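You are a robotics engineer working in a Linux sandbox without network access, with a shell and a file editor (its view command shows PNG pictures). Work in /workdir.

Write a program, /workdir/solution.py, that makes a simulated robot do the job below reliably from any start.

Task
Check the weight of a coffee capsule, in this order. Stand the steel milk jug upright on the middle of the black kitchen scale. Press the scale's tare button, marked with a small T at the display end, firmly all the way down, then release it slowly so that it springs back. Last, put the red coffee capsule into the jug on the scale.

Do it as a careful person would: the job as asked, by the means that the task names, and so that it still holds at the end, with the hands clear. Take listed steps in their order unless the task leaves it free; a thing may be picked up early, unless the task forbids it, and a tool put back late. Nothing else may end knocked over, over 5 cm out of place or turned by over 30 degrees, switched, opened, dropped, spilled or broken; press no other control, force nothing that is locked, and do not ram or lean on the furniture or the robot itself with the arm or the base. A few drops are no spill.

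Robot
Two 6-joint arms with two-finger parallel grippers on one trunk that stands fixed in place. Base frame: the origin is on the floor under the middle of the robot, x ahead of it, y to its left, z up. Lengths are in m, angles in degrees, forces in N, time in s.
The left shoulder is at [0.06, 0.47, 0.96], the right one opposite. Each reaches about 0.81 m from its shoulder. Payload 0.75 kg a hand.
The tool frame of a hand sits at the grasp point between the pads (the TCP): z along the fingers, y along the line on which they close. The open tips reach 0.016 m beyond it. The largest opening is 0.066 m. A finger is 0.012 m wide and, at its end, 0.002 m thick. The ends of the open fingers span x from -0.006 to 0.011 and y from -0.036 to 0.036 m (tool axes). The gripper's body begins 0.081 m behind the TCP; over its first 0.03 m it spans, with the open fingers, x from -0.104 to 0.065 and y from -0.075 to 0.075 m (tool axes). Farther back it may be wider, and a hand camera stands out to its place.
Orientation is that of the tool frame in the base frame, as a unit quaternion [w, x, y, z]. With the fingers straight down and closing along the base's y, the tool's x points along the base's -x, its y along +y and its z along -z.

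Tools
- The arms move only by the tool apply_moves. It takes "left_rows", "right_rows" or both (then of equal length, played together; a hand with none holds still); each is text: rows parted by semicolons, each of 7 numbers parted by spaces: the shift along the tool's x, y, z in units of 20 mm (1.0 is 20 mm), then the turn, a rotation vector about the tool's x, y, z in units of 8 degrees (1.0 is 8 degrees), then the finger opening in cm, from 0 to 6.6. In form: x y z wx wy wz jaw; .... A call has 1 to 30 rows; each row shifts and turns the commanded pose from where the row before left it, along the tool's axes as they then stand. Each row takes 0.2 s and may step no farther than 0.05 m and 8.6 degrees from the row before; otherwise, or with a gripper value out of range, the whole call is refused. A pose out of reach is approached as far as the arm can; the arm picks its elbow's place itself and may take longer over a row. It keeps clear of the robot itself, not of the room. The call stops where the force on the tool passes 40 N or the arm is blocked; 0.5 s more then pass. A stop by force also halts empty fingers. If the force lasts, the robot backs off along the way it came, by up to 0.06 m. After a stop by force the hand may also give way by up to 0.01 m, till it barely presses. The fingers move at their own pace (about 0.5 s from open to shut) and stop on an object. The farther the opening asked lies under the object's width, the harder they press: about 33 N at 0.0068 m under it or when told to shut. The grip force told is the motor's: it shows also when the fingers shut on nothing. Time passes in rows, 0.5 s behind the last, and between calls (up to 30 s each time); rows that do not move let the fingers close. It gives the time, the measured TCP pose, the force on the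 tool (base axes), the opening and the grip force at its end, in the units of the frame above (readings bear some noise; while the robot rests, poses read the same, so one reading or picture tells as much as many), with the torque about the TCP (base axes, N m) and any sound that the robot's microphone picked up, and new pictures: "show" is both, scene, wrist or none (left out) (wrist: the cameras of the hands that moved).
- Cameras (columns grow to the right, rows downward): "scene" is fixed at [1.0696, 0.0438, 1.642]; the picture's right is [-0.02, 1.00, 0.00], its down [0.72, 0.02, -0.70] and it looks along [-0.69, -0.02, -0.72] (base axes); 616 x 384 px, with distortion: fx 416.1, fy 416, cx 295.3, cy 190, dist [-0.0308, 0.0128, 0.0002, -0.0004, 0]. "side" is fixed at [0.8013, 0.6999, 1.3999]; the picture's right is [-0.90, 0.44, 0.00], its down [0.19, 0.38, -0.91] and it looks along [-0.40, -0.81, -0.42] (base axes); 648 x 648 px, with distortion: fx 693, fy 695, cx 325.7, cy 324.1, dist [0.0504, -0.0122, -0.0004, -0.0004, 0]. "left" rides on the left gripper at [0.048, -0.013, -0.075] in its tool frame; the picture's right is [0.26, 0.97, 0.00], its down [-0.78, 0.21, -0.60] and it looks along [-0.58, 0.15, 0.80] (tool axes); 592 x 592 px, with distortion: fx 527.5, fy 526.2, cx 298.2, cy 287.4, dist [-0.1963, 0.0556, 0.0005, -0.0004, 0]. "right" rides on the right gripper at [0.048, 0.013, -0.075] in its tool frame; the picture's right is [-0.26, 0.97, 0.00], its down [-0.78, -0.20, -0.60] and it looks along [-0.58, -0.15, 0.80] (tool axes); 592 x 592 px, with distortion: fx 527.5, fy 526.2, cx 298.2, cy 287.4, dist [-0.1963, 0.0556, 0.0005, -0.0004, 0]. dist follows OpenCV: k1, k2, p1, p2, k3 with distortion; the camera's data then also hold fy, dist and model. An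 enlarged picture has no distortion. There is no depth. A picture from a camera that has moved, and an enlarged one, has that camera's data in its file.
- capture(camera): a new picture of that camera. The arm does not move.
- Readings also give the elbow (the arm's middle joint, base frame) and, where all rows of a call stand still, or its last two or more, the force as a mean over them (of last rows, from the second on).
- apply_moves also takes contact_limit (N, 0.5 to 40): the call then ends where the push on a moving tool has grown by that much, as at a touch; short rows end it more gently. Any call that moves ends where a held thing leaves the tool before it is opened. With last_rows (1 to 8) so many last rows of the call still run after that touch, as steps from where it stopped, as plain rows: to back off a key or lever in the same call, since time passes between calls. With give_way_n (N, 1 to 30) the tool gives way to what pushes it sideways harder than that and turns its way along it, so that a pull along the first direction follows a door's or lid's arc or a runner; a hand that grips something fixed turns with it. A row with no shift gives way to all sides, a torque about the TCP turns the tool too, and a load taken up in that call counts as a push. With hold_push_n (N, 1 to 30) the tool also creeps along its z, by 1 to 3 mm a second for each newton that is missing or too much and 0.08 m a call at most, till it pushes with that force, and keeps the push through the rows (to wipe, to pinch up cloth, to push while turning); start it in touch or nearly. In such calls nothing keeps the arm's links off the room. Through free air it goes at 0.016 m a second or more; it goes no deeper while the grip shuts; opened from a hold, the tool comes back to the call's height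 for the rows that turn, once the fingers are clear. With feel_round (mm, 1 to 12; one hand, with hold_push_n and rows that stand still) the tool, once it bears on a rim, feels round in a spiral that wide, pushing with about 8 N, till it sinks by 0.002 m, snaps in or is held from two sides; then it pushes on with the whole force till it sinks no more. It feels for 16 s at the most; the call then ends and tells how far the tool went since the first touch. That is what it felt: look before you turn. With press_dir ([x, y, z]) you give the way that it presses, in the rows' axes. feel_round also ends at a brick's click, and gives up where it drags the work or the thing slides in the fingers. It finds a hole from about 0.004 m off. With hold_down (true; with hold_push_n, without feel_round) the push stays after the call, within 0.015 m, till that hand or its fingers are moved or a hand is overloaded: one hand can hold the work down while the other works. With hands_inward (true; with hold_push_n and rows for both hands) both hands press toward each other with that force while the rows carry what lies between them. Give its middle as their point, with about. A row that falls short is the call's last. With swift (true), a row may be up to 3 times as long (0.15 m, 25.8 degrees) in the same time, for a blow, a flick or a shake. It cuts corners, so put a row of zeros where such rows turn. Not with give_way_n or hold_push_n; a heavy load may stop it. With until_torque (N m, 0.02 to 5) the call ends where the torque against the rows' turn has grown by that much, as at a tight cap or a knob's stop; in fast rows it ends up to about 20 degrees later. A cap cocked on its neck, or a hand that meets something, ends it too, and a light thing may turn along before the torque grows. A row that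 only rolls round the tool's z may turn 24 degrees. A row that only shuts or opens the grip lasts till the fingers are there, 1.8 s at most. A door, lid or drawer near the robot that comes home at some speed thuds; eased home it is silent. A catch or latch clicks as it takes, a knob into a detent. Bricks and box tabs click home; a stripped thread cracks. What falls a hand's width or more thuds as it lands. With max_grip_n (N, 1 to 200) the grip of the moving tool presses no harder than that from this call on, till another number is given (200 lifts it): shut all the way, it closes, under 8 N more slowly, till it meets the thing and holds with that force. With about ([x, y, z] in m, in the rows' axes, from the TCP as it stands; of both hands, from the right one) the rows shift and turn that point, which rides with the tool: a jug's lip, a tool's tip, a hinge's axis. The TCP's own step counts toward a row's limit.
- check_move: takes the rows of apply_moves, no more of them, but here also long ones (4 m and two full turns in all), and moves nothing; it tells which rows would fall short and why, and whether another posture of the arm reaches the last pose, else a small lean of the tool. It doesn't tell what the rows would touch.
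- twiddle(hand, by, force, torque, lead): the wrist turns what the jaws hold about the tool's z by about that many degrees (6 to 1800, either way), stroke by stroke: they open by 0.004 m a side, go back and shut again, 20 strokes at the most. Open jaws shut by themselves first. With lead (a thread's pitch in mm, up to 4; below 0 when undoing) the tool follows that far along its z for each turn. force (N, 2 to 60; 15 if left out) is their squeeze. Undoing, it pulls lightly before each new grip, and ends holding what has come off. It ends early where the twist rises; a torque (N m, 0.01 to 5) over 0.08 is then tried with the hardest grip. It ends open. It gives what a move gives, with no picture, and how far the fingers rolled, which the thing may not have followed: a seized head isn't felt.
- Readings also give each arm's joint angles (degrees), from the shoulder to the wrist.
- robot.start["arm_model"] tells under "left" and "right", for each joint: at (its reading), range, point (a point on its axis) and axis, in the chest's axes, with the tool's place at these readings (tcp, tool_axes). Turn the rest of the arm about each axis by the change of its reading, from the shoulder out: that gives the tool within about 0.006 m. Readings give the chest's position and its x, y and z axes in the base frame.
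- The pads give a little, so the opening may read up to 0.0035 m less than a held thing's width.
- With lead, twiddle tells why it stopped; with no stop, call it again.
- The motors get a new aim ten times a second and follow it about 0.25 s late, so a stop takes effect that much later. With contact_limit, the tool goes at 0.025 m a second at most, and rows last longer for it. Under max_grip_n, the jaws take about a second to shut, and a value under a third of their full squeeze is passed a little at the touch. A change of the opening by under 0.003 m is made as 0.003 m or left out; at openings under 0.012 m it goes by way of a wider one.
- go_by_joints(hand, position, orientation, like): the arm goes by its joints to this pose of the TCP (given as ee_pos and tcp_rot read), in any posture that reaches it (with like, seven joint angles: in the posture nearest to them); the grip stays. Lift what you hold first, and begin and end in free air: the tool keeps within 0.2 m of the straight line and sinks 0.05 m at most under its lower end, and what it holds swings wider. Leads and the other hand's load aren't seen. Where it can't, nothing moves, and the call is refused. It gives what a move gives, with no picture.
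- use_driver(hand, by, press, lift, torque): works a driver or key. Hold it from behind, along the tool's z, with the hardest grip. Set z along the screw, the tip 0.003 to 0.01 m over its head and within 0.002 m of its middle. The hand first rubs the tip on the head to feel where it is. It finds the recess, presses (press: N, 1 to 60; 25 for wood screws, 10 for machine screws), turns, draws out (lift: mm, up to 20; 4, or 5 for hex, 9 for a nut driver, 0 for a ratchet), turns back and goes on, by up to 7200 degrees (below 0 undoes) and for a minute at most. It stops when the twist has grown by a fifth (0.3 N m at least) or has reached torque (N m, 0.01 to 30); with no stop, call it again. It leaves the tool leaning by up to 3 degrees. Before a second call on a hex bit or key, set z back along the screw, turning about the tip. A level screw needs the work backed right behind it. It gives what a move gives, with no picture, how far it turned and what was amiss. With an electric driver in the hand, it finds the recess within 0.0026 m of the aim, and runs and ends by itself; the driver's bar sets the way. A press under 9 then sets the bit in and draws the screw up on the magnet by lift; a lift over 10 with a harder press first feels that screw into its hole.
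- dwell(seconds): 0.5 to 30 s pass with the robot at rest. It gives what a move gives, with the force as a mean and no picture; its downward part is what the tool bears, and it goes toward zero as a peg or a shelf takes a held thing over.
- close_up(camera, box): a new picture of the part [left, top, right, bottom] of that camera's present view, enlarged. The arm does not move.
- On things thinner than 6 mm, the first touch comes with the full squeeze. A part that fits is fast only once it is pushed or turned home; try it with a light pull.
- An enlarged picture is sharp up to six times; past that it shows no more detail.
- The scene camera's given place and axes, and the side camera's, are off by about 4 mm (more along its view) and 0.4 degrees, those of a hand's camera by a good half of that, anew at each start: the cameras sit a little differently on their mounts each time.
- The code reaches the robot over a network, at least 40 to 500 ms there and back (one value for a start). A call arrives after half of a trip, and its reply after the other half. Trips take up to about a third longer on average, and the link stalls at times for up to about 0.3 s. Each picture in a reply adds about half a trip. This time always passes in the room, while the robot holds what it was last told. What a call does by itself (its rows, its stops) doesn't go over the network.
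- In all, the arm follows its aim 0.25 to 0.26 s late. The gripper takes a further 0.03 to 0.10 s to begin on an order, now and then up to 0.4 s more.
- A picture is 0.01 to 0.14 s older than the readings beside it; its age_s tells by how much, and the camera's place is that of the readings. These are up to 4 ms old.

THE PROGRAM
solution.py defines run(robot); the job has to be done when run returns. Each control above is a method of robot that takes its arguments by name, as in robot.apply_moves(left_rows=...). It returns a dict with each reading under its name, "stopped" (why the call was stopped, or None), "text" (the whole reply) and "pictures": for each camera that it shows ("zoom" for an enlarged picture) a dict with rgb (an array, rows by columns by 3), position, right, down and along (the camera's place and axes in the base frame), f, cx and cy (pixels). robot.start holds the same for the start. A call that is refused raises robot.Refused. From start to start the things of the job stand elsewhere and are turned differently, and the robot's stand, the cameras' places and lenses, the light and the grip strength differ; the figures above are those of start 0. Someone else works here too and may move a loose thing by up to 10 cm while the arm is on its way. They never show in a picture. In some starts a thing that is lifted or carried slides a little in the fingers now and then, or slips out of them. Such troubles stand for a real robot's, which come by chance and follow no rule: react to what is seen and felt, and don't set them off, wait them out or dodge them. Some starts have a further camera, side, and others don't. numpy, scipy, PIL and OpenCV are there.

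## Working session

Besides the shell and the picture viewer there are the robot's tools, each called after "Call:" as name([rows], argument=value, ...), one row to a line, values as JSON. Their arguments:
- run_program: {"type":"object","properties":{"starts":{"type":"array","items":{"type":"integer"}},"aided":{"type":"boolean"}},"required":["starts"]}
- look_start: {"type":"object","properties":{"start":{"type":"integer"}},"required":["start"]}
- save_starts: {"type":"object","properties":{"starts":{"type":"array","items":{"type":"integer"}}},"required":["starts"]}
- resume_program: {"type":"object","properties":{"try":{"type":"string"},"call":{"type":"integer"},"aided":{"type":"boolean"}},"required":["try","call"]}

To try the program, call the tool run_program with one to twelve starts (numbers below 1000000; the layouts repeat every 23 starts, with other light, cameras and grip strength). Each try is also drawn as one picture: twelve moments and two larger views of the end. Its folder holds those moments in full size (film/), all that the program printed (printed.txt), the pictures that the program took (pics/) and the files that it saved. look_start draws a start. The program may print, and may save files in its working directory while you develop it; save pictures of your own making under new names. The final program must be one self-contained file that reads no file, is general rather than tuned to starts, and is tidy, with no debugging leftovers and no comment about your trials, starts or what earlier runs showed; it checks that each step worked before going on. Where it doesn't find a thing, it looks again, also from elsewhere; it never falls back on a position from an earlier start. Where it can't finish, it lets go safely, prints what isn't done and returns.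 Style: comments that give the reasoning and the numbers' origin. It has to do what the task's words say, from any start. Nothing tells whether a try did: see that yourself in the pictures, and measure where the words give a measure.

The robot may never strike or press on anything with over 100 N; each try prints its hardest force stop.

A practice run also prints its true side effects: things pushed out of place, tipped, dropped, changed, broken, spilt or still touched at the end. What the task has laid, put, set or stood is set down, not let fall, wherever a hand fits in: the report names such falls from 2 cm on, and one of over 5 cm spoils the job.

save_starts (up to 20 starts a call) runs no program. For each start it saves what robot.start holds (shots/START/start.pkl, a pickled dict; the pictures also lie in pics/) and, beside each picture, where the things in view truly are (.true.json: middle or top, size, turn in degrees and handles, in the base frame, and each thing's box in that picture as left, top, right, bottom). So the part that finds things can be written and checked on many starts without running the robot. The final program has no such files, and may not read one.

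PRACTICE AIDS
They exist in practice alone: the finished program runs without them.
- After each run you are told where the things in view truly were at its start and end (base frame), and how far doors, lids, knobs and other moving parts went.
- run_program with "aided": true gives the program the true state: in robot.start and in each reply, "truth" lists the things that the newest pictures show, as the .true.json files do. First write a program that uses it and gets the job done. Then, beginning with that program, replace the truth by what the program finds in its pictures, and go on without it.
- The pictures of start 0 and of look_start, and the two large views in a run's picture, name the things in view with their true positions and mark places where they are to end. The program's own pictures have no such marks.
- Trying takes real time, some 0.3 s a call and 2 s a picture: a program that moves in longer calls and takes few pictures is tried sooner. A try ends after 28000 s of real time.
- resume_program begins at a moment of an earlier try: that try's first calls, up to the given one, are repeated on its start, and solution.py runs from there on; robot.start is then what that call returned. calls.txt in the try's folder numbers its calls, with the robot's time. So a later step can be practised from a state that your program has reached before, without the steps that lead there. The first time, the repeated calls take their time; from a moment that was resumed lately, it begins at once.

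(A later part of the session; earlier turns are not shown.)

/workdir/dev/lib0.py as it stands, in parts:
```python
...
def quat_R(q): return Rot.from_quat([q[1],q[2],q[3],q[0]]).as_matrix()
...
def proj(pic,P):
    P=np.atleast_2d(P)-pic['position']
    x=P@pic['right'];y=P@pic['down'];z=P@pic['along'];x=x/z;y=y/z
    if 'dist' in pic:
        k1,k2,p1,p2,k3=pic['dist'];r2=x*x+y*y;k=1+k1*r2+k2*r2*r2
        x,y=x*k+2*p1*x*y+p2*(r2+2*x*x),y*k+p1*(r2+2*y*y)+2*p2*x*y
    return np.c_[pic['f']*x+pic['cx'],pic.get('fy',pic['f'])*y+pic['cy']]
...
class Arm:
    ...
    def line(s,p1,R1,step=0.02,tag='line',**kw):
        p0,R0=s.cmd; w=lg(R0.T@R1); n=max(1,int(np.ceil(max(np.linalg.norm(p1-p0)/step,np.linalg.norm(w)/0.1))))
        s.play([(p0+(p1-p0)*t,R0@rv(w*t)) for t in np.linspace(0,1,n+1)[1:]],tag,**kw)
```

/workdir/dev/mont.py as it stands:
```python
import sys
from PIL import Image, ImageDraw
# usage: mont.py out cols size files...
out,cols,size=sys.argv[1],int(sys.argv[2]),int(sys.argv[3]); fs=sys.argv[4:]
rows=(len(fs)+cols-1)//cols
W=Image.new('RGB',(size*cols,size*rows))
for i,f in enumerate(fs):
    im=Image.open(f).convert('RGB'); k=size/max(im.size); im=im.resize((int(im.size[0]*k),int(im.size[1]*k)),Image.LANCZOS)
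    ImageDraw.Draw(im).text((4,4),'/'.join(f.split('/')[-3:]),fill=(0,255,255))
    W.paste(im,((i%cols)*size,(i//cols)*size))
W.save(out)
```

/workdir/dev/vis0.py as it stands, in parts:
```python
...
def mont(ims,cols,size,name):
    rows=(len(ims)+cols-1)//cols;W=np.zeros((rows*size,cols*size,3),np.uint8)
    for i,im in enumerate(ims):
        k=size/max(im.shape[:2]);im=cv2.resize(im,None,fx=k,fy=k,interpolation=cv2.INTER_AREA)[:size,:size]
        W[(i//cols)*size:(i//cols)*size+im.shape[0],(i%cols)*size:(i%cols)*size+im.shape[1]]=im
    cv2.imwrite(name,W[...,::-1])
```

View /workdir/start0/pics/000_scene.png

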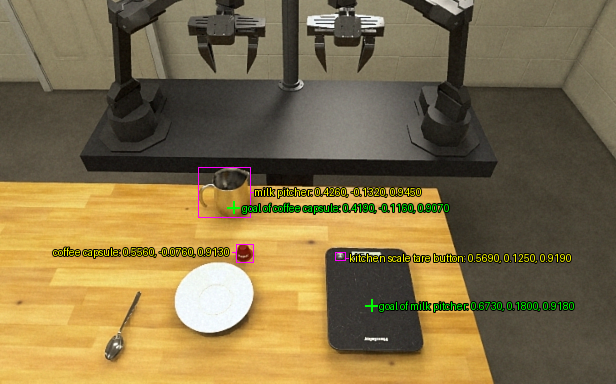

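```bash
cd /workdir; python3 dev/mont.py dev/m0.png 4 480 $(for i in 0 1 2 3 4 5 6 7 8 9 10 11; do echo shots/$i/pics/000_scene.png; done); cat dev/summ.py; python3 dev/summ.py 2>&1 | head -60
```

```text
import pickle, json, glob, numpy as np
from PIL import Image, ImageDraw
for s in range(40):
    d=pickle.load(open(f'shots/{s}/start.pkl','rb'))
    t={x['name']:x for x in json.load(open(f'shots/{s}/pics/000_scene.true.json'))['things']}
    j=t['milk pitcher'];p=t['kitchen scale pan'];b=t['kitchen scale tare button'];c=t['coffee capsule']
    print(s,'jug',j['centre'],j['size'],j['yaw'],'pan',p['top'],p['size'],p['yaw'],'btn',b['centre'],'cap',c['centre'],c['size'],c['tilt'], d['chest position'], np.round(d['pictures']['scene']['position'],2), list(t.keys())[4:], list(d['pictures']))
for k in range(2):
    W=Image.new('RGB',(616*3,384*4))
    for i in range(12):
        s=k*12+i
        im=Image.open(f'shots/{s}/pics/000_scene.png').convert('RGB')
        ImageDraw.Draw(im).text((5,5),str(s),fill=(255,0,0))
        W.paste(im,((i%3)*616,(i//3)*384))
    W.save(f'dev/m{k}.png')
0 jug [0.426, -0.132, 0.945] [0.113, 0.078, 0.091] -67.0 pan [0.673, 0.18, 0.918] [0.146, 0.14] -90.0 btn [0.569, 0.125, 0.919] cap [0.556, -0.076, 0.913] [0.037, 0.037, 0.026] 0 [0.0, -0.0, 0.9601] [1.07 0.04 1.64] [] ['scene', 'right', 'left', 'side']
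1 jug [0.313, -0.128, 0.945] [0.113, 0.078, 0.091] -135.0 pan [0.628, 0.078, 0.918] [0.146, 0.14] -90.0 btn [0.524, 0.023, 0.919] cap [0.541, -0.082, 0.913] [0.037, 0.037, 0.026] 0 [-0.0001, 0.0001, 0.9601] [ 1.03 -0.17  1.61] ['kitchen scale', 'saucer'] ['scene', 'right', 'left', 'side']
2 jug [0.452, -0.164, 0.945] [0.113, 0.078, 0.091] -52.0 pan [0.616, 0.03, 0.918] [0.146, 0.14] -90.0 btn [0.512, -0.025, 0.919] cap [0.666, -0.11, 0.913] [0.037, 0.037, 0.026] 0 [0.0001, 0.0, 0.96] [1.08 0.15 1.69] ['saucer', 'kitchen scale'] ['scene', 'right', 'left', 'side']
3 jug [0.365, -0.148, 0.945] [0.113, 0.078, 0.091] -30.0 pan [0.551, 0.08, 0.918] [0.146, 0.14] -90.0 btn [0.447, 0.025, 0.919] cap [0.541, -0.098, 0.913] [0.037, 0.037, 0.026] 0 [-0.0001, -0.0001, 0.9602] [ 0.24 -0.48  1.74] ['kitchen scale', 'saucer'] ['scene', 'right', 'left', 'side']
4 jug [0.398, 0.062, 0.945] [0.113, 0.078, 0.091] 137.0 pan [0.594, 0.23, 0.918] [0.146, 0.14] -90.0 btn [0.49, 0.175, 0.919] cap [0.503, 0.085, 0.913] [0.037, 0.037, 0.026] 0 [0.0002, -0.0001, 0.9599] [ 0.74 -0.72  1.66] ['kitchen scale'] ['scene', 'right', 'left', 'side']
5 jug [0.386, -0.026, 0.945] [0.113, 0.078, 0.091] -163.0 pan [0.628, 0.197, 0.918] [0.146, 0.14] -90.0 btn [0.524, 0.142, 0.919] cap [0.445, 0.106, 0.913] [0.037, 0.037, 0.026] 0 [0.0, -0.0002, 0.9598] [ 0.96 -0.09  1.83] ['kitchen scale'] ['scene', 'right', 'left', 'side']
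6 jug [0.355, 0.006, 0.945] [0.113, 0.078, 0.091] -36.0 pan [0.537, 0.28, 0.918] [0.146, 0.14] -90.0 btn [0.433, 0.225, 0.919] cap [0.531, 0.138, 0.913] [0.037, 0.037, 0.026] 0 [-0.0, 0.0, 0.9601] [0.8  0.44 1.75] ['kitchen scale'] ['scene', 'right', 'left', 'side']
7 jug [0.362, -0.122, 0.945] [0.113, 0.078, 0.091] 136.0 pan [0.628, 0.117, 0.918] [0.146, 0.14] -90.0 btn [0.524, 0.062, 0.919] cap [0.45, 0.063, 0.913] [0.037, 0.037, 0.026] 0 [-0.0, -0.0001, 0.9599] [0.99 0.38 1.75] ['teaspoon'] ['scene', 'right', 'left', 'side']
8 jug [0.427, -0.088, 0.945] [0.113, 0.078, 0.091] 69.0 pan [0.685, 0.18, 0.918] [0.146, 0.14] -90.0 btn [0.581, 0.125, 0.919] cap [0.656, 0.035, 0.913] [0.037, 0.037, 0.026] 0 [0.0001, 0.0001, 0.96] [0.69 0.56 1.66] [] ['scene', 'right', 'left', 'side']
9 jug [0.311, -0.12, 0.945] [0.113, 0.078, 0.091] 6.0 pan [0.487, 0.08, 0.918] [0.146, 0.14] -90.0 btn [0.383, 0.025, 0.919] cap [0.312, -0.021, 0.913] [0.037, 0.037, 0.026] 0 [0.0, 0.0, 0.96] [0.71 0.37 1.65] ['saucer', 'kitchen scale'] ['scene', 'right', 'left', 'side']
10 jug [0.361, 0.011, 0.945] [0.113, 0.078, 0.091] 167.0 pan [0.562, 0.18, 0.918] [0.146, 0.14] -90.0 btn [0.458, 0.125, 0.919] cap [0.58, 0.056, 0.913] [0.037, 0.037, 0.026] 0 [-0.0001, -0.0, 0.9599] [0.98 0.36 1.54] ['kitchen scale'] ['scene', 'right', 'left', 'side']
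11 jug [0.299, -0.134, 0.945] [0.113, 0.078, 0.091] 124.0 pan [0.523, 0.08, 0.918] [0.146, 0.14] -90.0 btn [0.419, 0.025, 0.919] cap [0.519, -0.098, 0.913] [0.037, 0.037, 0.026] 0 [0.0, -0.0001, 0.9602] [0.77 0.67 1.61] ['saucer', 'kitchen scale'] ['scene', 'right', 'left', 'side']
12 jug [0.459, -0.115, 0.945] [0.113, 0.078, 0.091] 146.0 pan [0.692, 0.18, 0.918] [0.146, 0.14] -90.0 btn [0.588, 0.125, 0.919] cap [0.506, 0.001, 0.913] [0.037, 0.037, 0.026] 0 [0.0, -0.0, 0.9602] [ 0.86 -0.38  1.69] [] ['scene', 'right', 'left', 'side']
13 jug [0.363, 0.065, 0.945] [0.113, 0.078, 0.091] 26.0 pan [0.628, 0.245, 0.918] [0.146, 0.14] -90.0 btn [0.524, 0.19, 0.919] cap [0.508, 0.034, 0.913] [0.037, 0.037, 0.026] 0 [0.0001, 0.0001, 0.9599] [0.77 0.33 1.85] ['kitchen scale'] ['scene', 'right', 'left', 'side']
14 jug [0.428, -0.113, 0.945] [0.113, 0.078, 0.091] -17.0 pan [0.628, 0.084, 0.918] [0.146, 0.14] -90.0 btn [0.524, 0.029, 0.919] cap [0.627, -0.051, 0.913] [0.037, 0.037, 0.026] 0 [0.0002, 0.0, 0.96] [1.1  0.14 1.5 ] ['kitchen scale'] ['scene', 'right', 'left', 'side']
15 jug [0.521, -0.041, 0.945] [0.113, 0.078, 0.091] 91.0 pan [0.694, 0.18, 0.918] [0.146, 0.14] -90.0 btn [0.59, 0.125, 0.919] cap [0.617, 0.025, 0.913] [0.037, 0.037, 0.026] 0 [0.0, 0.0, 0.9601] [0.84 0.57 1.61] [] ['scene', 'right', 'left', 'side']
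16 jug [0.371, -0.087, 0.945] [0.113, 0.078, 0.091] -143.0 pan [0.547, 0.13, 0.918] [0.146, 0.14] -90.0 btn [0.443, 0.075, 0.919] cap [0.347, 0.033, 0.913] [0.037, 0.037, 0.026] 0 [-0.0, 0.0002, 0.96] [0.36 0.65 1.77] ['saucer'] ['scene', 'right', 'left', 'side']
17 jug [0.363, -0.203, 0.945] [0.113, 0.078, 0.091] -118.0 pan [0.564, 0.13, 0.918] [0.146, 0.14] -90.0 btn [0.46, 0.075, 0.919] cap [0.387, -0.017, 0.913] [0.037, 0.037, 0.026] 0 [-0.0001, 0.0, 0.9599] [0.9  0.98 1.76] ['saucer'] ['scene', 'right', 'left', 'side']
18 jug [0.329, -0.097, 0.945] [0.113, 0.078, 0.091] -92.0 pan [0.472, 0.18, 0.918] [0.146, 0.14] -90.0 btn [0.368, 0.125, 0.919] cap [0.392, 0.057, 0.913] [0.037, 0.037, 0.026] 0 [-0.0, -0.0002, 0.9602] [ 1.07 -0.11  1.55] ['kitchen scale'] ['scene', 'right', 'left', 'side']
19 jug [0.382, 0.063, 0.945] [0.113, 0.078, 0.091] 136.0 pan [0.504, 0.334, 0.918] [0.146, 0.14] -45.0 btn [0.47, 0.222, 0.919] cap [0.613, 0.213, 0.913] [0.037, 0.037, 0.026] 0 [0.0001, 0.0, 0.9599] [ 0.97 -0.22  1.8 ] ['kitchen scale'] ['scene', 'right', 'left', 'side']
20 jug [0.348, 0.144, 0.945] [0.113, 0.078, 0.091] 79.0 pan [0.572, 0.23, 0.918] [0.146, 0.14] -90.0 btn [0.468, 0.175, 0.919] cap [0.469, 0.058, 0.913] [0.037, 0.037, 0.026] 0 [-0.0, 0.0001, 0.9601] [0.73 0.6  1.59] ['kitchen scale'] ['scene', 'right', 'left', 'side']
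21 jug [0.432, -0.093, 0.945] [0.113, 0.078, 0.091] -68.0 pan [0.628, 0.093, 0.918] [0.146, 0.14] -90.0 btn [0.524, 0.038, 0.919] cap [0.626, -0.074, 0.913] [0.037, 0.037, 0.026] 0 [-0.0001, -0.0001, 0.96] [ 0.88 -0.37  1.64] ['kitchen scale'] ['scene', 'right', 'left', 'side']
22 jug [0.35, -0.113, 0.945] [0.113, 0.078, 0.091] 97.0 pan [0.506, 0.08, 0.918] [0.146, 0.14] -90.0 btn [0.402, 0.025, 0.919] cap [0.507, -0.102, 0.913] [0.037, 0.037, 0.026] 0 [-0.0001, 0.0, 0.9598] [0.32 0.63 1.78] ['saucer', 'kitchen scale'] ['scene', 'right', 'left', 'side']
23 jug [0.426, -0.132, 0.945] [0.113, 0.078, 0.091] -67.0 pan [0.673, 0.18, 0.918] [0.146, 0.14] -90.0 btn [0.569, 0.125, 0.919] cap [0.556, -0.076, 0.913] [0.037, 0.037, 0.026] 0 [-0.0, 0.0001, 0.96] [0.06 0.56 1.78] [] ['scene', 'right', 'left', 'side']
24 jug [0.313, -0.128, 0.945] [0.113, 0.078, 0.091] -135.0 pan [0.628, 0.078, 0.918] [0.146, 0.14] -90.0 btn [0.524, 0.023, 0.919] cap [0.541, -0.082, 0.913] [0.037, 0.037, 0.026] 0 [0.0, -0.0002, 0.9599] [0.56 0.78 1.67] [] ['scene', 'right', 'left', 'side']
25 jug [0.452, -0.164, 0.945] [0.113, 0.078, 0.091] -52.0 pan [0.616, 0.03, 0.918] [0.146, 0.14] -90.0 btn [0.512, -0.025, 0.919] cap [0.666, -0.11, 0.913] [0.037, 0.037, 0.026] 0 [-0.0, 0.0, 0.9598] [0.79 0.79 1.52] [] ['scene', 'right', 'left', 'side']
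26 jug [0.365, -0.148, 0.945] [0.113, 0.078, 0.091] -30.0 pan [0.551, 0.08, 0.918] [0.146, 0.14] -90.0 btn [0.447, 0.025, 0.919] cap [0.541, -0.098, 0.913] [0.037, 0.037, 0.026] 0 [-0.0001, 0.0, 0.96] [ 0.9  -0.06  1.73] ['saucer'] ['scene', 'right', 'left', 'side']
27 jug [0.398, 0.062, 0.945] [0.113, 0.078, 0.091] 137.0 pan [0.594, 0.23, 0.918] [0.146, 0.14] -90.0 btn [0.49, 0.175, 0.919] cap [0.503, 0.085, 0.913] [0.037, 0.037, 0.026] 0 [0.0003, 0.0002, 0.96] [ 1.01 -0.    1.79] ['kitchen scale'] ['scene', 'right', 'left', 'side']
28 jug [0.386, -0.026, 0.945] [0.113, 0.078, 0.091] -163.0 pan [0.628, 0.197, 0.918] [0.146, 0.14] -90.0 btn [0.524, 0.142, 0.919] cap [0.445, 0.106, 0.913] [0.037, 0.037, 0.026] 0 [0.0, -0.0001, 0.9601] [1.   0.   1.79] ['kitchen scale'] ['scene', 'right', 'left', 'side']
29 jug [0.355, 0.006, 0.945] [0.113, 0.078, 0.091] -36.0 pan [0.537, 0.28, 0.918] [0.146, 0.14] -90.0 btn [0.433, 0.225, 0.919] cap [0.531, 0.138, 0.913] [0.037, 0.037, 0.026] 0 [0.0, 0.0001, 0.9599] [0.94 0.05 1.82] ['kitchen scale', 'saucer'] ['scene', 'right', 'left', 'side']
30 jug [0.362, -0.122, 0.945] [0.113, 0.078, 0.091] 136.0 pan [0.628, 0.117, 0.918] [0.146, 0.14] -90.0 btn [0.524, 0.062, 0.919] cap [0.45, 0.063, 0.913] [0.037, 0.037, 0.026] 0 [-0.0001, -0.0, 0.96] [0.8  0.26 1.77] ['kitchen scale'] ['scene', 'right', 'left', 'side']
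31 jug [0.427, -0.088, 0.945] [0.113, 0.078, 0.091] 69.0 pan [0.685, 0.18, 0.918] [0.146, 0.14] -90.0 btn [0.581, 0.125, 0.919] cap [0.656, 0.035, 0.913] [0.037, 0.037, 0.026] 0 [-0.0002, 0.0001, 0.96] [0.8  0.56 1.66] ['kitchen scale'] ['scene', 'right', 'left', 'side']
32 jug [0.311, -0.12, 0.945] [0.113, 0.078, 0.091] 6.0 pan [0.487, 0.08, 0.918] [0.146, 0.14] -90.0 btn [0.383, 0.025, 0.919] cap [0.312, -0.021, 0.913] [0.037, 0.037, 0.026] 0 [-0.0001, -0.0, 0.9598] [ 0.74 -0.31  1.68] ['saucer', 'kitchen scale'] ['scene', 'right', 'left', 'side']
33 jug [0.361, 0.011, 0.945] [0.113, 0.078, 0.091] 167.0 pan [0.562, 0.18, 0.918] [0.146, 0.14] -90.0 btn [0.458, 0.125, 0.919] cap [0.58, 0.056, 0.913] [0.037, 0.037, 0.026] 0 [-0.0, -0.0, 0.9599] [ 0.92 -0.08  1.81] ['kitchen scale'] ['scene', 'right', 'left', 'side']
34 jug [0.299, -0.134, 0.945] [0.113, 0.078, 0.091] 124.0 pan [0.523, 0.08, 0.918] [0.146, 0.14] -90.0 btn [0.419, 0.025, 0.919] cap [0.519, -0.098, 0.913] [0.037, 0.037, 0.026] 0 [0.0001, 0.0, 0.9599] [ 0.81 -0.04  1.79] ['saucer', 'kitchen scale'] ['scene', 'right', 'left', 'side']
35 jug [0.459, -0.115, 0.945] [0.113, 0.078, 0.091] 146.0 pan [0.692, 0.18, 0.918] [0.146, 0.14] -90.0 btn [0.588, 0.125, 0.919] cap [0.506, 0.001, 0.913] [0.037, 0.037, 0.026] 0 [0.0001, -0.0, 0.9602] [ 1.07 -0.18  1.63] [] ['scene', 'right', 'left', 'side']
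36 jug [0.363, 0.065, 0.945] [0.113, 0.078, 0.091] 26.0 pan [0.628, 0.245, 0.918] [0.146, 0.14] -90.0 btn [0.524, 0.19, 0.919] cap [0.508, 0.034, 0.913] [0.037, 0.037, 0.026] 0 [0.0, -0.0, 0.96] [0.91 0.48 1.64] ['kitchen scale'] ['scene', 'right', 'left', 'side']
37 jug [0.428, -0.113, 0.945] [0.113, 0.078, 0.091] -17.0 pan [0.628, 0.084, 0.918] [0.146, 0.14] -90.0 btn [0.524, 0.029, 0.919] cap [0.627, -0.051, 0.913] [0.037, 0.037, 0.026] 0 [0.0, 0.0002, 0.96] [0.94 0.57 1.64] [] ['scene', 'right', 'left', 'side']
38 jug [0.521, -0.041, 0.945] [0.113, 0.078, 0.091] 91.0 pan [0.694, 0.18, 0.918] [0.146, 0.14] -90.0 btn [0.59, 0.125, 0.919] cap [0.617, 0.025, 0.913] [0.037, 0.037, 0.026] 0 [0.0001, -0.0, 0.9601] [ 1.17 -0.22  1.69] [] ['scene', 'right', 'left', 'side']
39 jug [0.371, -0.087, 0.945] [0.113, 0.078, 0.091] -143.0 pan [0.547, 0.13, 0.918] [0.146, 0.14] -90.0 btn [0.443, 0.075, 0.919] cap [0.347, 0.033, 0.913] [0.037, 0.037, 0.026] 0 [-0.0, -0.0, 0.96] [ 1.08 -0.15  1.58] ['kitchen scale'] ['scene', 'right', 'left', 'side']
```

View /workdir/dev/m0.png

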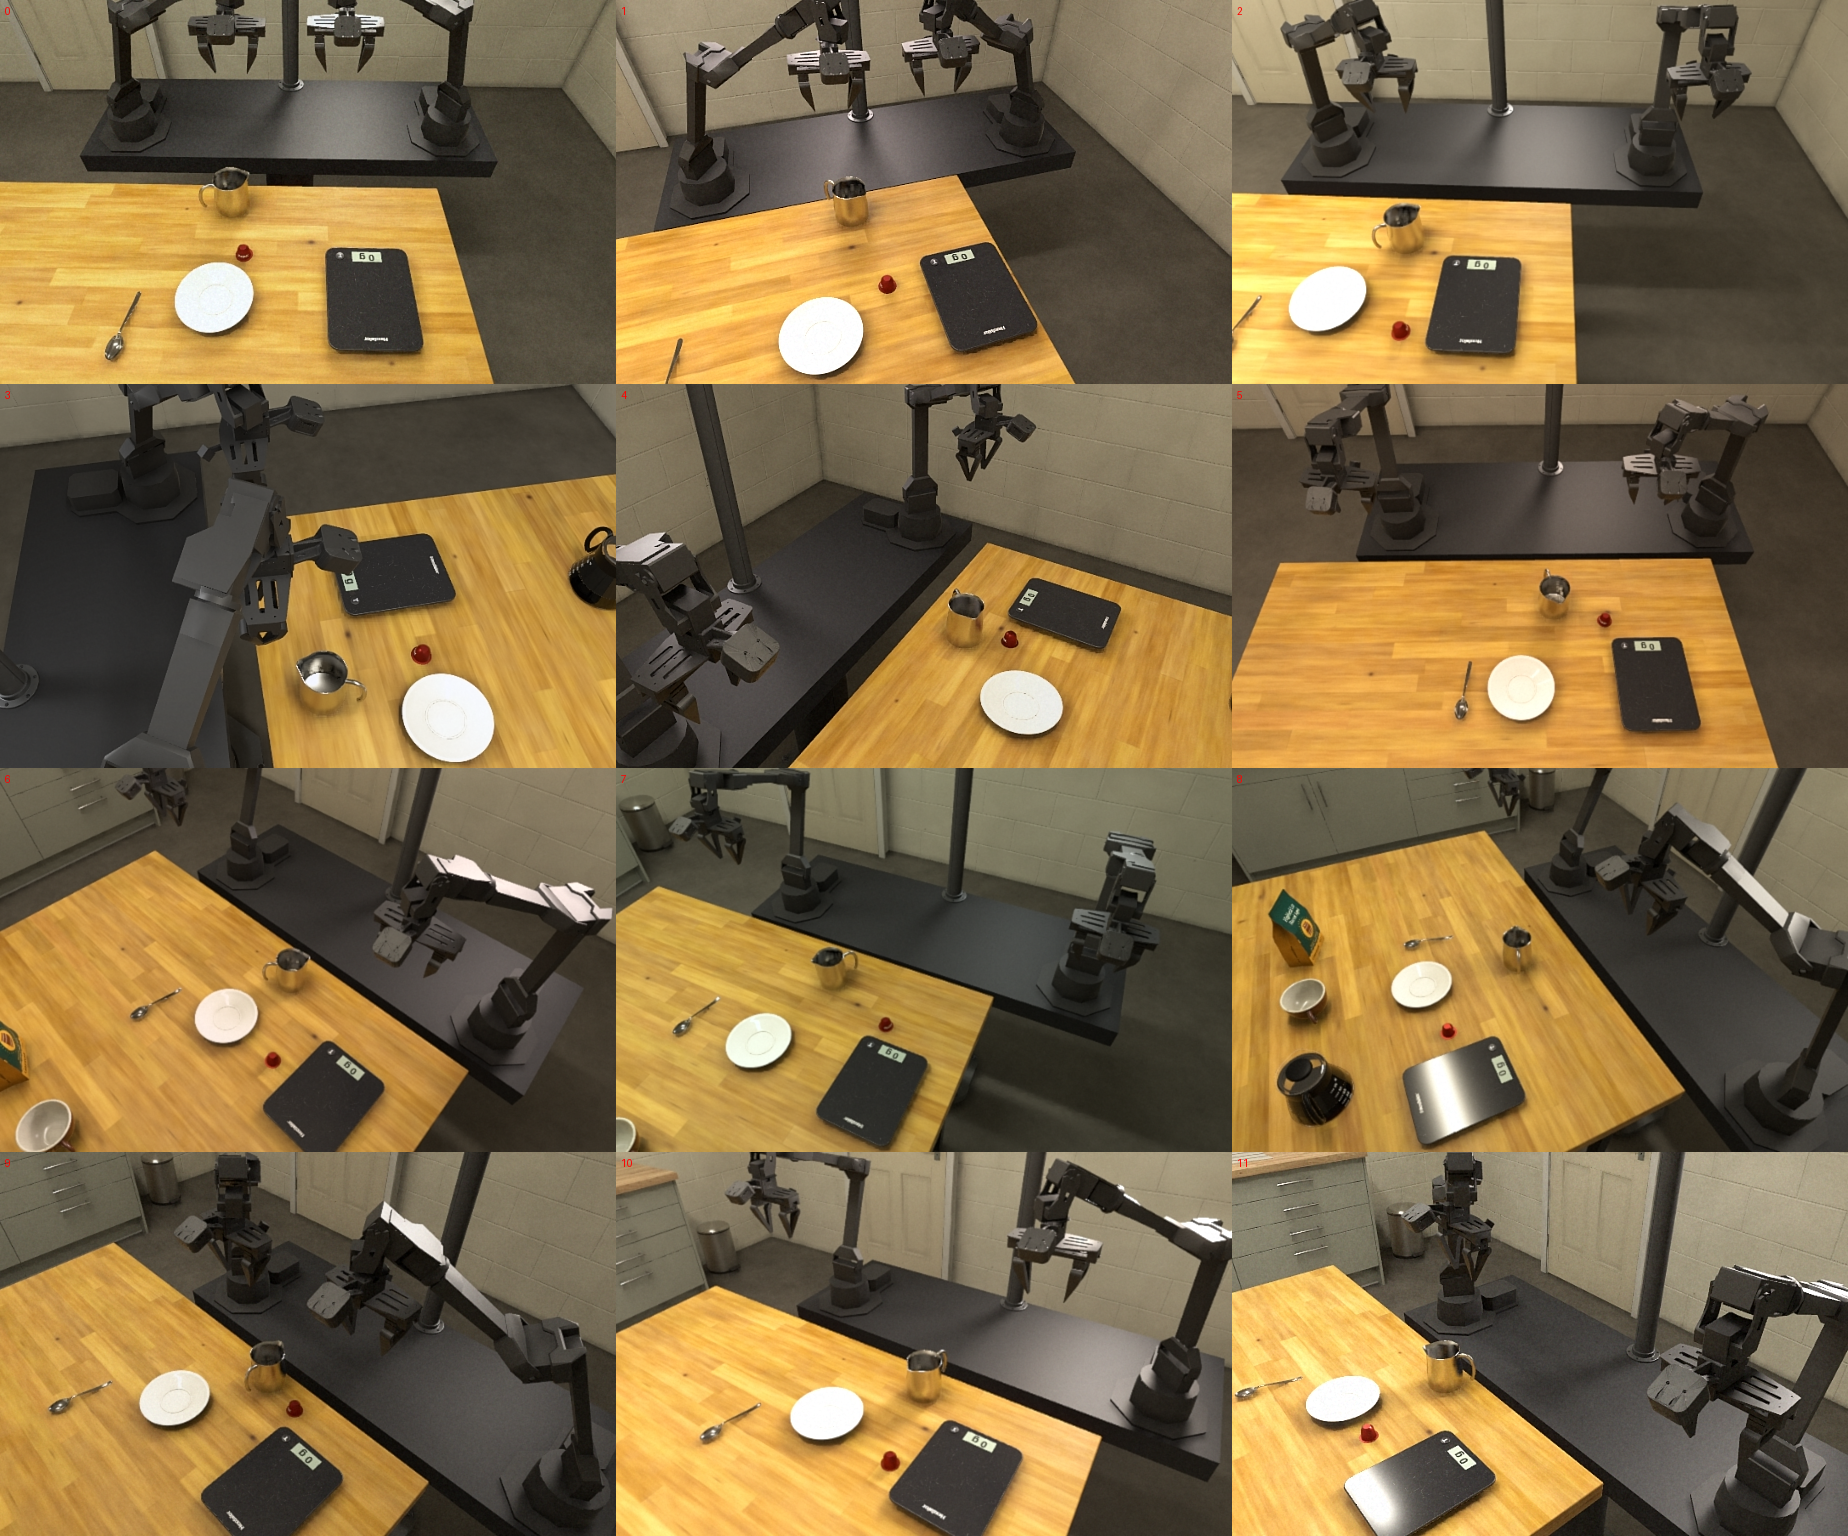

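```bash
cd /workdir; ls runs/005_start0 runs/005_start0/pics | head -60; ls runs/004_start0/pics; cat runs/005_start0/printed.txt | tail -30
```

```text
runs/005_start0:
calls.txt
film
film.png
log.pkl
pics
printed.txt
solution.py

runs/005_start0/pics:
000_left.json
000_left.png
000_right.json
000_right.png
000_scene.json
000_scene.png
000_side.json
000_side.png
003_left.json
003_left.png
005_left.json
005_left.png
006_left.json
006_left.png
007_left.json
007_left.png
009_left.json
009_left.png
010_left.json
010_left.png
011_left.json
011_left.png
013_left.json
013_left.png
014_left.json
014_left.png
015_left.json
015_left.png
017_left.json
017_left.png
018_left.json
018_left.png
019_left.json
019_left.png
021_left.json
021_left.png
022_left.json
022_left.png
023_left.json
023_left.png
025_left.json
025_left.png
026_left.json
026_left.png
027_left.json
027_left.png
029_left.json
029_left.png
030_left.json
030_left.png
000_left.json
000_left.png
000_right.json
000_right.png
000_scene.json
000_scene.png
000_side.json
000_side.png
001_zoom.json
001_zoom.png
002_zoom.json
002_zoom.png
003_zoom.json
003_zoom.png
004_zoom.json
004_zoom.png
005_zoom.json
005_zoom.png
006_zoom.json
006_zoom.png
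007_zoom.json
007_zoom.png
015_left.json
015_left.png
020_left.json
020_left.png
025_left.json
025_left.png
029_left.json
029_left.png
058_left.json
058_left.png
059_side.json
059_side.png
060_scene.json
060_scene.png
061_zoom.json
061_zoom.png
062_zoom.json
062_zoom.png
065_left.json
065_left.png
066_zoom.json
066_zoom.png
067_zoom.json
067_zoom.png
scale left [ -26.9   54.8   51.1   -2.    55.9 -147.2] dq [ 0.32 -0.13  1.61 -0.47 -0.23  0.31] dp [ -2.    3.2 -12.6] F [-18.6, 10.5, -5.6] None
scale left [ -19.9   41.    29.8  -18.9   74.3 -116.2] dq [-0.02  0.08  1.75  0.08 -0.94  0.05] dp [-0.5  0.5 -9.5] F [-28.2, 9.6, -10.3] None
scale left [  -6.6   64.2   65.6  -45.9   56.5 -111.2] dq [-0.14 -2.58 -0.26  0.79  0.45 -0.19] dp [  5.   -0.9 -24.9] F [21.3, -2.1, 4.4] None
scale left [-11.4  59.1  53.2 -36.8  67.1 -90.3] dq [ 0.33  0.12  1.4  -0.15 -0.19  0.08] dp [-1.3  3.2 -7.8] F [-19.9, 4.1, -8.2] None
scale left [ -20.9   59.9   49.6  -16.5   62.8 -125.5] dq [ 0.23 -0.73  1.59 -0.46  0.19  0.5 ] dp [ -0.9   1.3 -18.7] F [-9.8, 4.5, -8.3] None
scale left [ -24.2   55.2   38.4   -3.    69.1 -166.8] dq [ 0.17  0.17  1.48 -0.29 -0.43  0.44] dp [-0.8  1.2 -7.8] F [-22.7, 9.7, -13.9] None
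scale left [ -20.5   65.4   72.5  -18.7   36.9 -146.5] dq [-0.24 -2.47 -0.23  0.68  0.5  -0.57] dp [  2.7  -2.6 -24.5] F [19.5, -8.2, 2.6] None
scale left [ -16.6   59.9   61.   -28.5   51.9 -118.3] dq [-0.22 -0.09  1.06  0.5  -0.1  -0.33] dp [-2.7 -0.1 -9.1] F [-19.2, 5.2, -7.4] None
move left [-34.3  62.8  62.6  19.   54.4 149.6] dq [-0.01 -2.42  0.3   0.08 -0.1  -0.76] dp [  3.3  -2.2 -25.5] F [13.8, -8.7, 1.9] None
fric left [-32.3  61.5  61.3  17.   52.6 147.6] dq [-0.25 -1.23  1.02  0.31  0.23  0.26] dp [ -1.6  -0.8 -19.8] F [-7.9, 5.3, -6.1] None
fric left [-32.9  63.6  60.9  19.4  55.4 147.9] dq [ 0.09 -2.07  1.17 -0.19 -0.43 -0.38] dp [  2.2  -1.4 -28.1] F [3.0, -0.4, -6.8] None
fric left [-33.6  60.9  64.   19.8  53.2 148. ] dq [ 0.19 -0.18 -0.15 -0.54  0.39  0.24] dp [-0.1  0.9 -1.9] F [3.8, -1.5, 6.9] None
fric left [-33.6  64.2  61.4  20.2  54.9 148.8] dq [ 0.02 -2.67  0.5  -0.25  0.13  0.39] dp [  3.3  -2.7 -30.1] F [-0.4, -1.0, -9.6] None
fric left [-34.6  64.7  62.   17.9  52.5 150.3] dq [ 0.19 -2.38  0.1   0.27  0.47 -0.21] dp [  4.8   0.2 -24.8] F [17.7, -11.5, 6.1] None
fric left [-35.4  62.5  63.9  19.6  54.9 151.5] dq [ 0.22 -0.16  0.13 -0.2  -0.39 -0.21] dp [ 1.5  0.6 -1.9] F [2.5, -0.3, 3.9] None
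fric left [-33.4  64.6  63.3  18.2  53.1 149. ] dq [-0.07 -2.2   0.86 -0.02 -0.03  0.43] dp [  1.6  -2.  -27.5] F [12.1, -10.0, 1.2] None
fric left [-35.3  64.   63.4  19.6  53.9 148.4] dq [ 0.42 -1.66  0.85 -0.48 -0.57  0.16] dp [  3.2   0.7 -21.6] F [14.8, -11.3, 4.1] None
fric left [-36.2  64.   60.6  17.5  53.2 150.6] dq [-0.01 -1.59  1.51  0.35  0.12 -0.44] dp [  0.3   0.9 -26.7] F [-2.8, 2.1, -6.5] None
fric left [-32.8  61.7  64.   20.9  55.  148.7] dq [-0.14  0.2   0.78 -0.08 -0.81 -0.24] dp [-1.3 -1.7 -2.3] F [1.7, -1.4, 4.8] None
fric left [-35.6  60.8  61.3  18.1  56.2 149.8] dq [-0.02 -0.41  0.92  0.33 -0.11 -0.51] dp [ -0.9   1.5 -10. ] F [-16.2, 11.7, -7.5] None
fric left [-35.1  61.1  63.4  19.6  56.2 149.3] dq [-0.45 -0.69  0.19  0.12 -0.03 -0.19] dp [-1.5 -3.9 -7.9] F [5.8, -5.0, 5.8] None
move left [-4.5 95.5 77.5  0.8 98.  -4.3] dq [-0.69 -1.55 -0.47  0.22 -0.   -0.19] dp [ 6.  -3.3 -5.3] F [13.1, -2.1, 7.0] None
jug right [ 39.   62.1  55.2   3.2  91.7 -43.7] dq [-0.3  -0.89 -0.16 -0.19  0.5   0.34] dp [ 2.2 -2.1 -6.4] F [-14.9, -12.3, -7.6] None
jug right [44.3 62.2 56.7  0.3 89.4 16.2] dq [-0.4  -1.1  -0.13  0.26  0.2  -0.6 ] dp [ 2.7 -0.6 -8.2] F [8.1, 7.3, 7.0] None
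jug right [47.3 67.1 56.7 -1.5 92.6 24.2] dq [-0.37 -2.29  0.29  0.4  -0.18 -0.42] dp [  4.5   2.6 -19.3] F [6.7, 5.4, -2.7] None
jug right [ 39.3  69.8  64.2   5.3  86.2 -16.2] dq [ 0.01 -2.06  0.13 -0.2   0.08  0.1 ] dp [  3.    1.6 -16.7] F [14.3, 11.7, 6.7] None
jug right [4.350e+01 5.030e+01 3.210e+01 1.000e-01 9.810e+01 1.538e+02] dq [-0.11 -0.18  0.98  0.05 -0.13 -0.52] dp [-0.1 -1.3 -7. ] F [-19.3, -19.0, -13.7] None
jug right [ 24.   84.2  94.6  44.6  51.5 100.2] dq [ 0.21 -2.29 -0.36 -0.45  0.54  0.12] dp [  2.5   2.8 -16.1] F [13.5, 6.4, 3.4] None
jug right [ 28.7  89.4 105.7  48.2  36.4  90.1] dq [-0.08 -1.78  0.23 -0.12 -0.11 -0.04] dp [  2.6   0.2 -15. ] F [13.1, 6.7, 2.6] None
jug right [ 29.7  91.7 109.3  50.9  31.8  89.5] dq [-0.31 -1.83  0.06  0.29  0.36 -0.42] dp [  2.7   0.2 -13.9] F [14.2, 6.4, 2.0] None
```

```bash
cd /workdir; python3 dev/mont.py dev/m0.png 6 320 $(for s in 0 3 5; do ls runs/005_start$s/pics/*_right.png | tail -8; done); python3 dev/mont.py dev/m1.png 4 400 runs/004_start0/pics/0{01,02,03,04,05,06,07,61,62,66,67}_zoom.png runs/004_start0/pics/058_left.png
```

```text
(no output)
```

View /workdir/dev/m0.png

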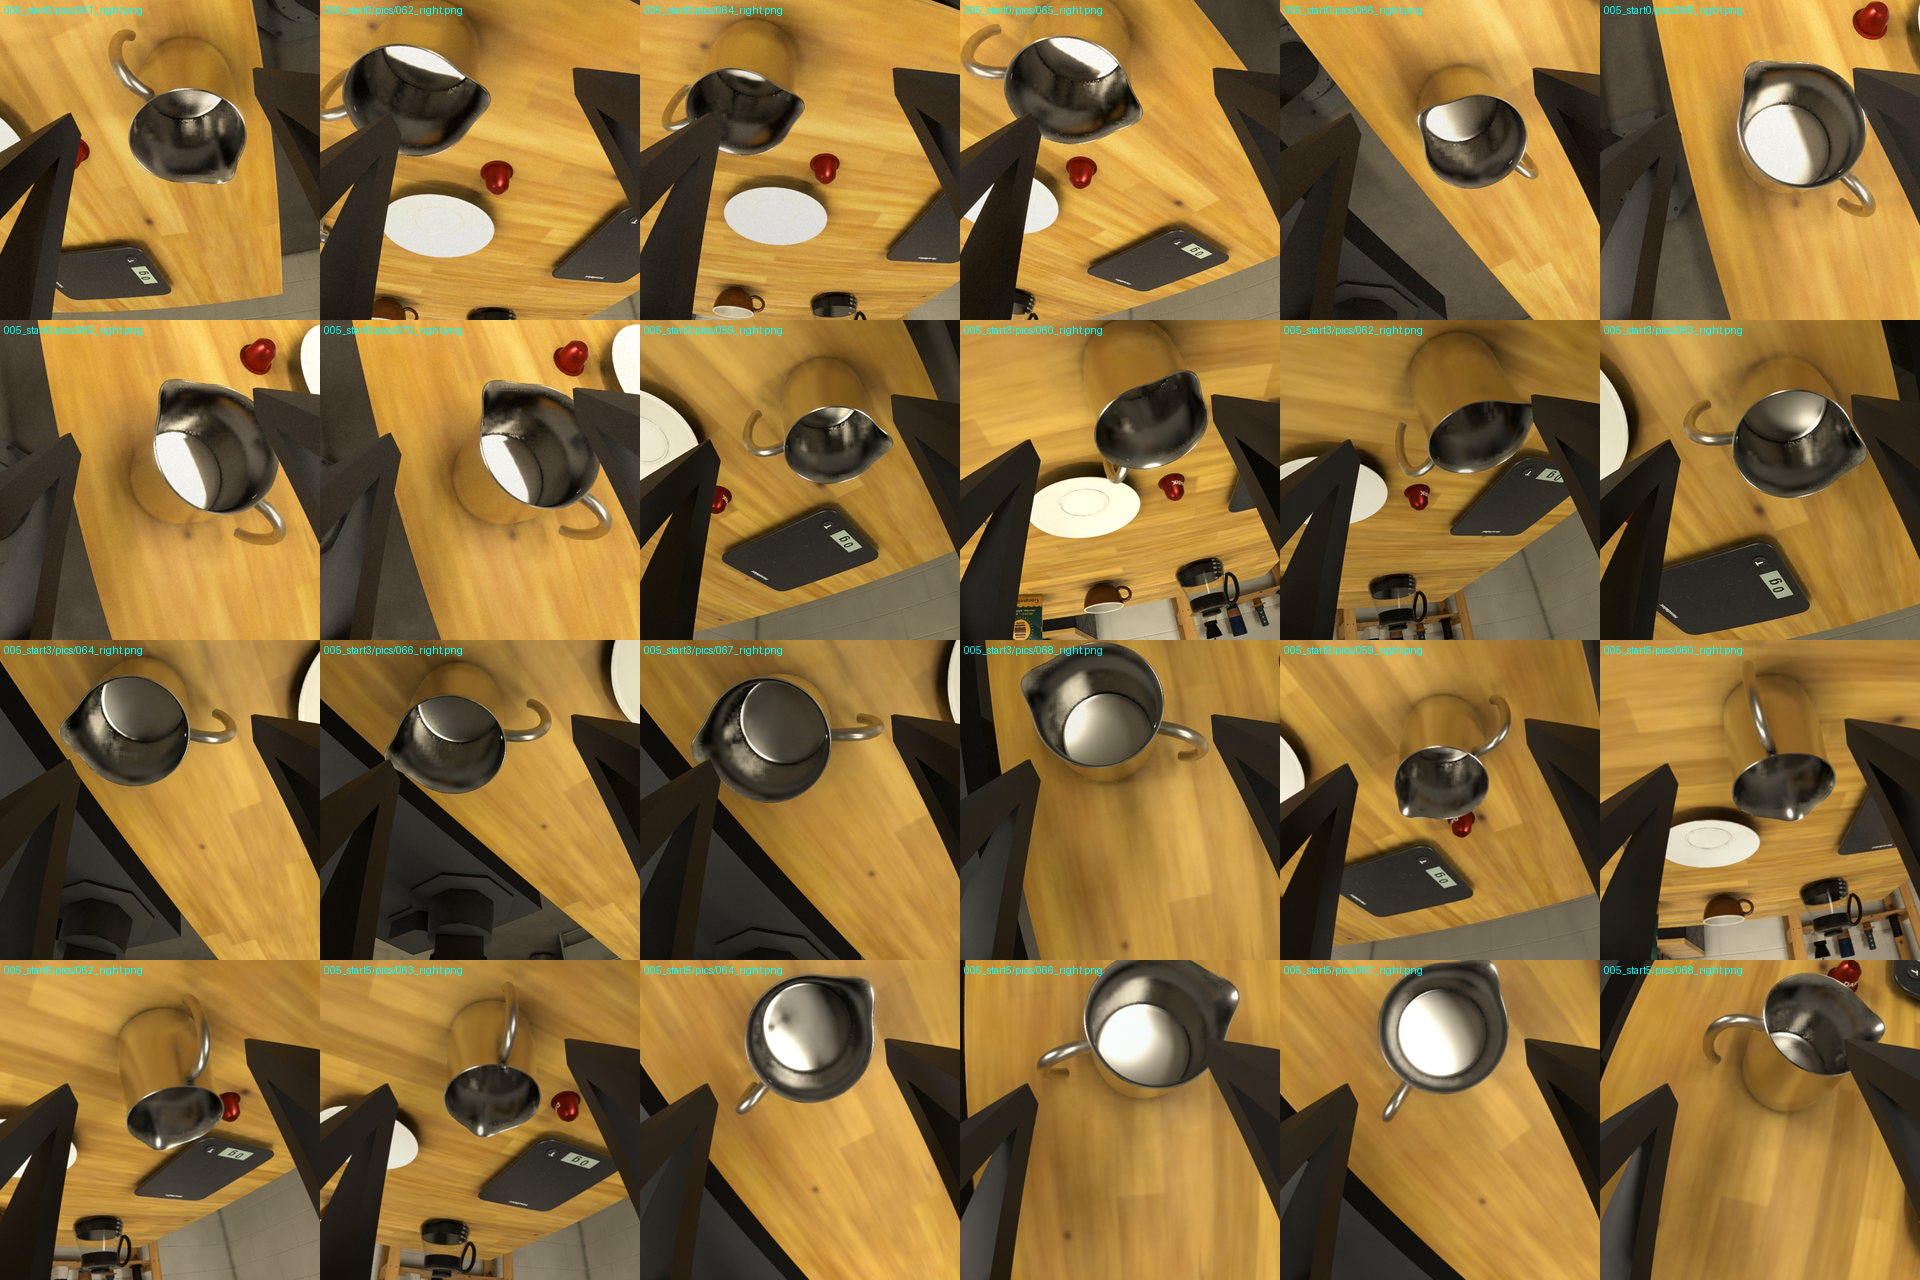

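View /workdir/dev/m1.png

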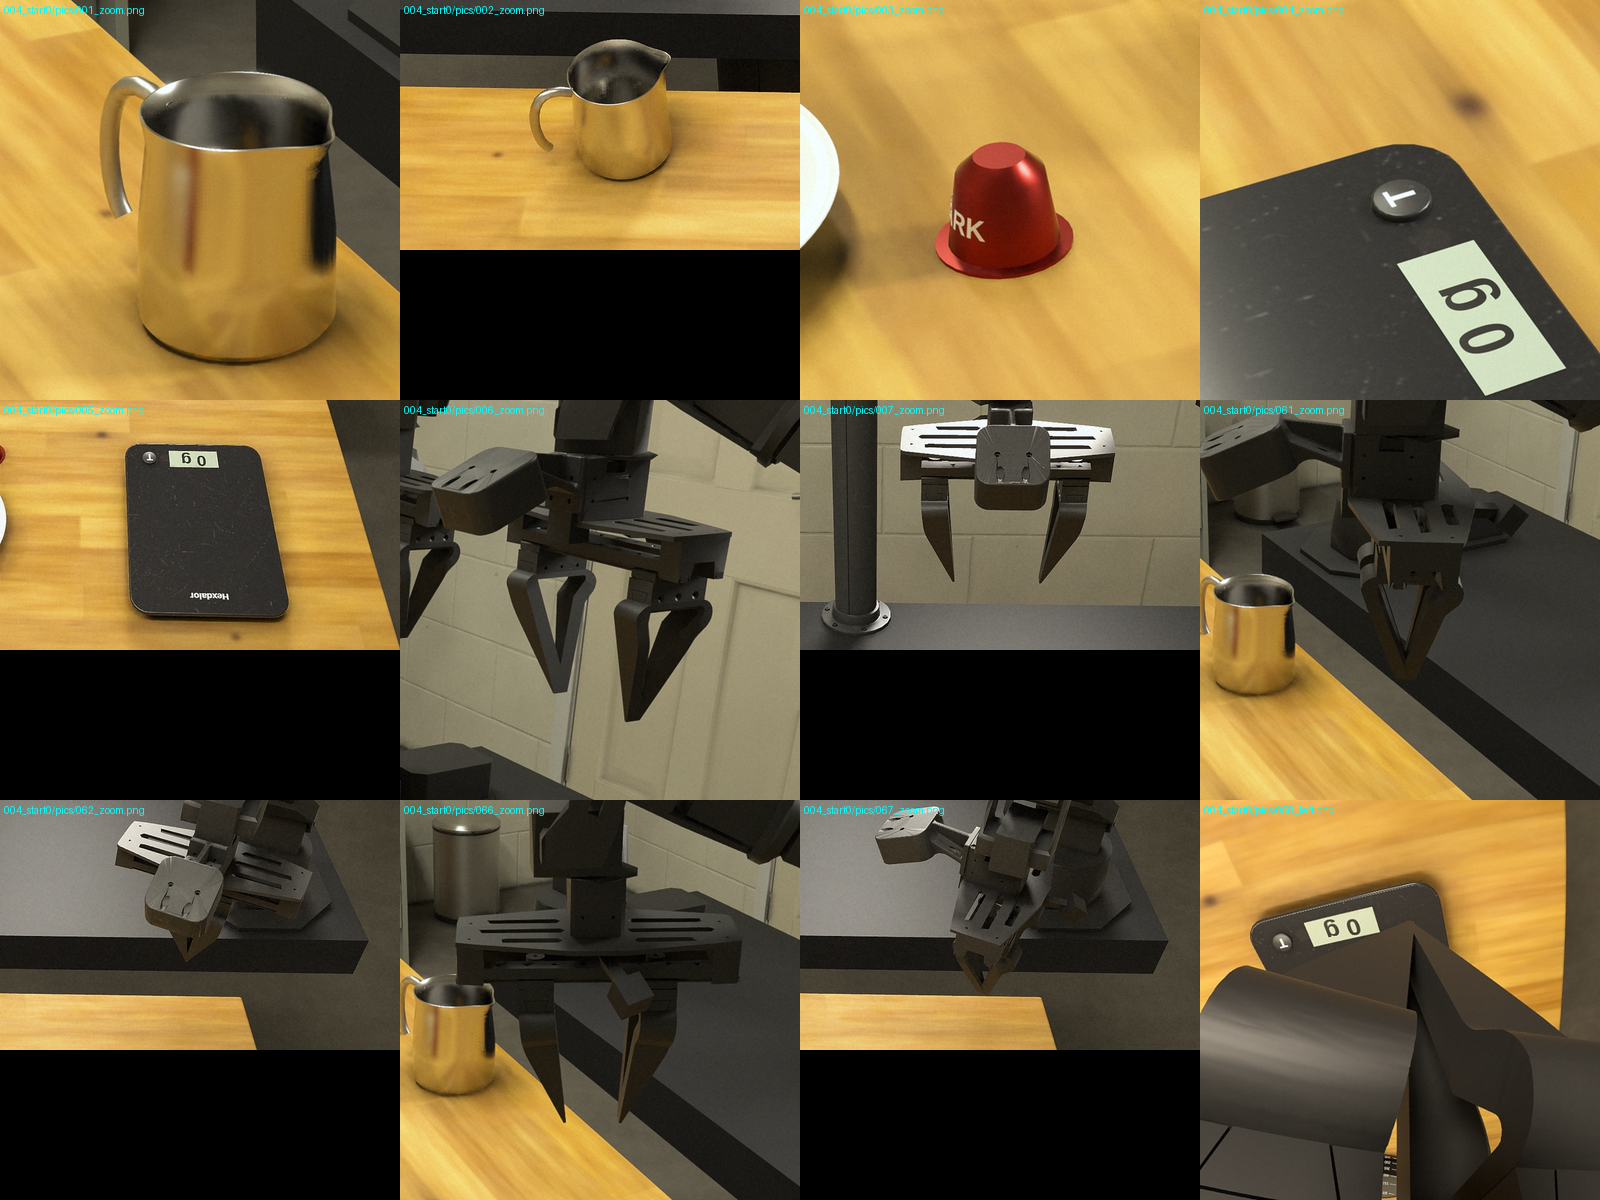

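```bash
cd /workdir; cat > dev/fing0.py <<'E'
import sys; sys.path.insert(0,'dev')
from vis0 import *
L=pickle.load(open('runs/007_start0/log.pkl','rb'))
ims=[]
for e in L:
    if e[0]=='finger':
        r=e[1]; h=e[2]; pic=r['pictures'][h]; print(h,r[h+'_opening'])
        im=(255*(pic['rgb']/255.)**0.55).astype(np.uint8).copy()
        p=np.array(r[h+'_ee_pos']);R=quat_R(r[h+'_tcp_rot']);o=r[h+'_opening']/2
        for sy in(-1,1):
            for x in(-.006,.006):
                u=proj(pic,p+R@np.array([x,sy*o,.016]))[0]; cv2.circle(im,tuple(int(a) for a in u),3,(255,0,0) if x>0 else (0,255,0),-1)
        for k in range(0,600,100):
            cv2.line(im,(k,0),(k,8),(0,0,255));cv2.line(im,(0,k),(8,k),(0,0,255))
        ims.append(im)
mont(ims[:3]+ims[4:7],3,592,'dev/m0.png')
E
python3 dev/fing0.py
```

```text
right 0.0659
right 0.0481
right 0.03
right 0.0141
left 0.0659
left 0.0481
left 0.03
left 0.0141
```

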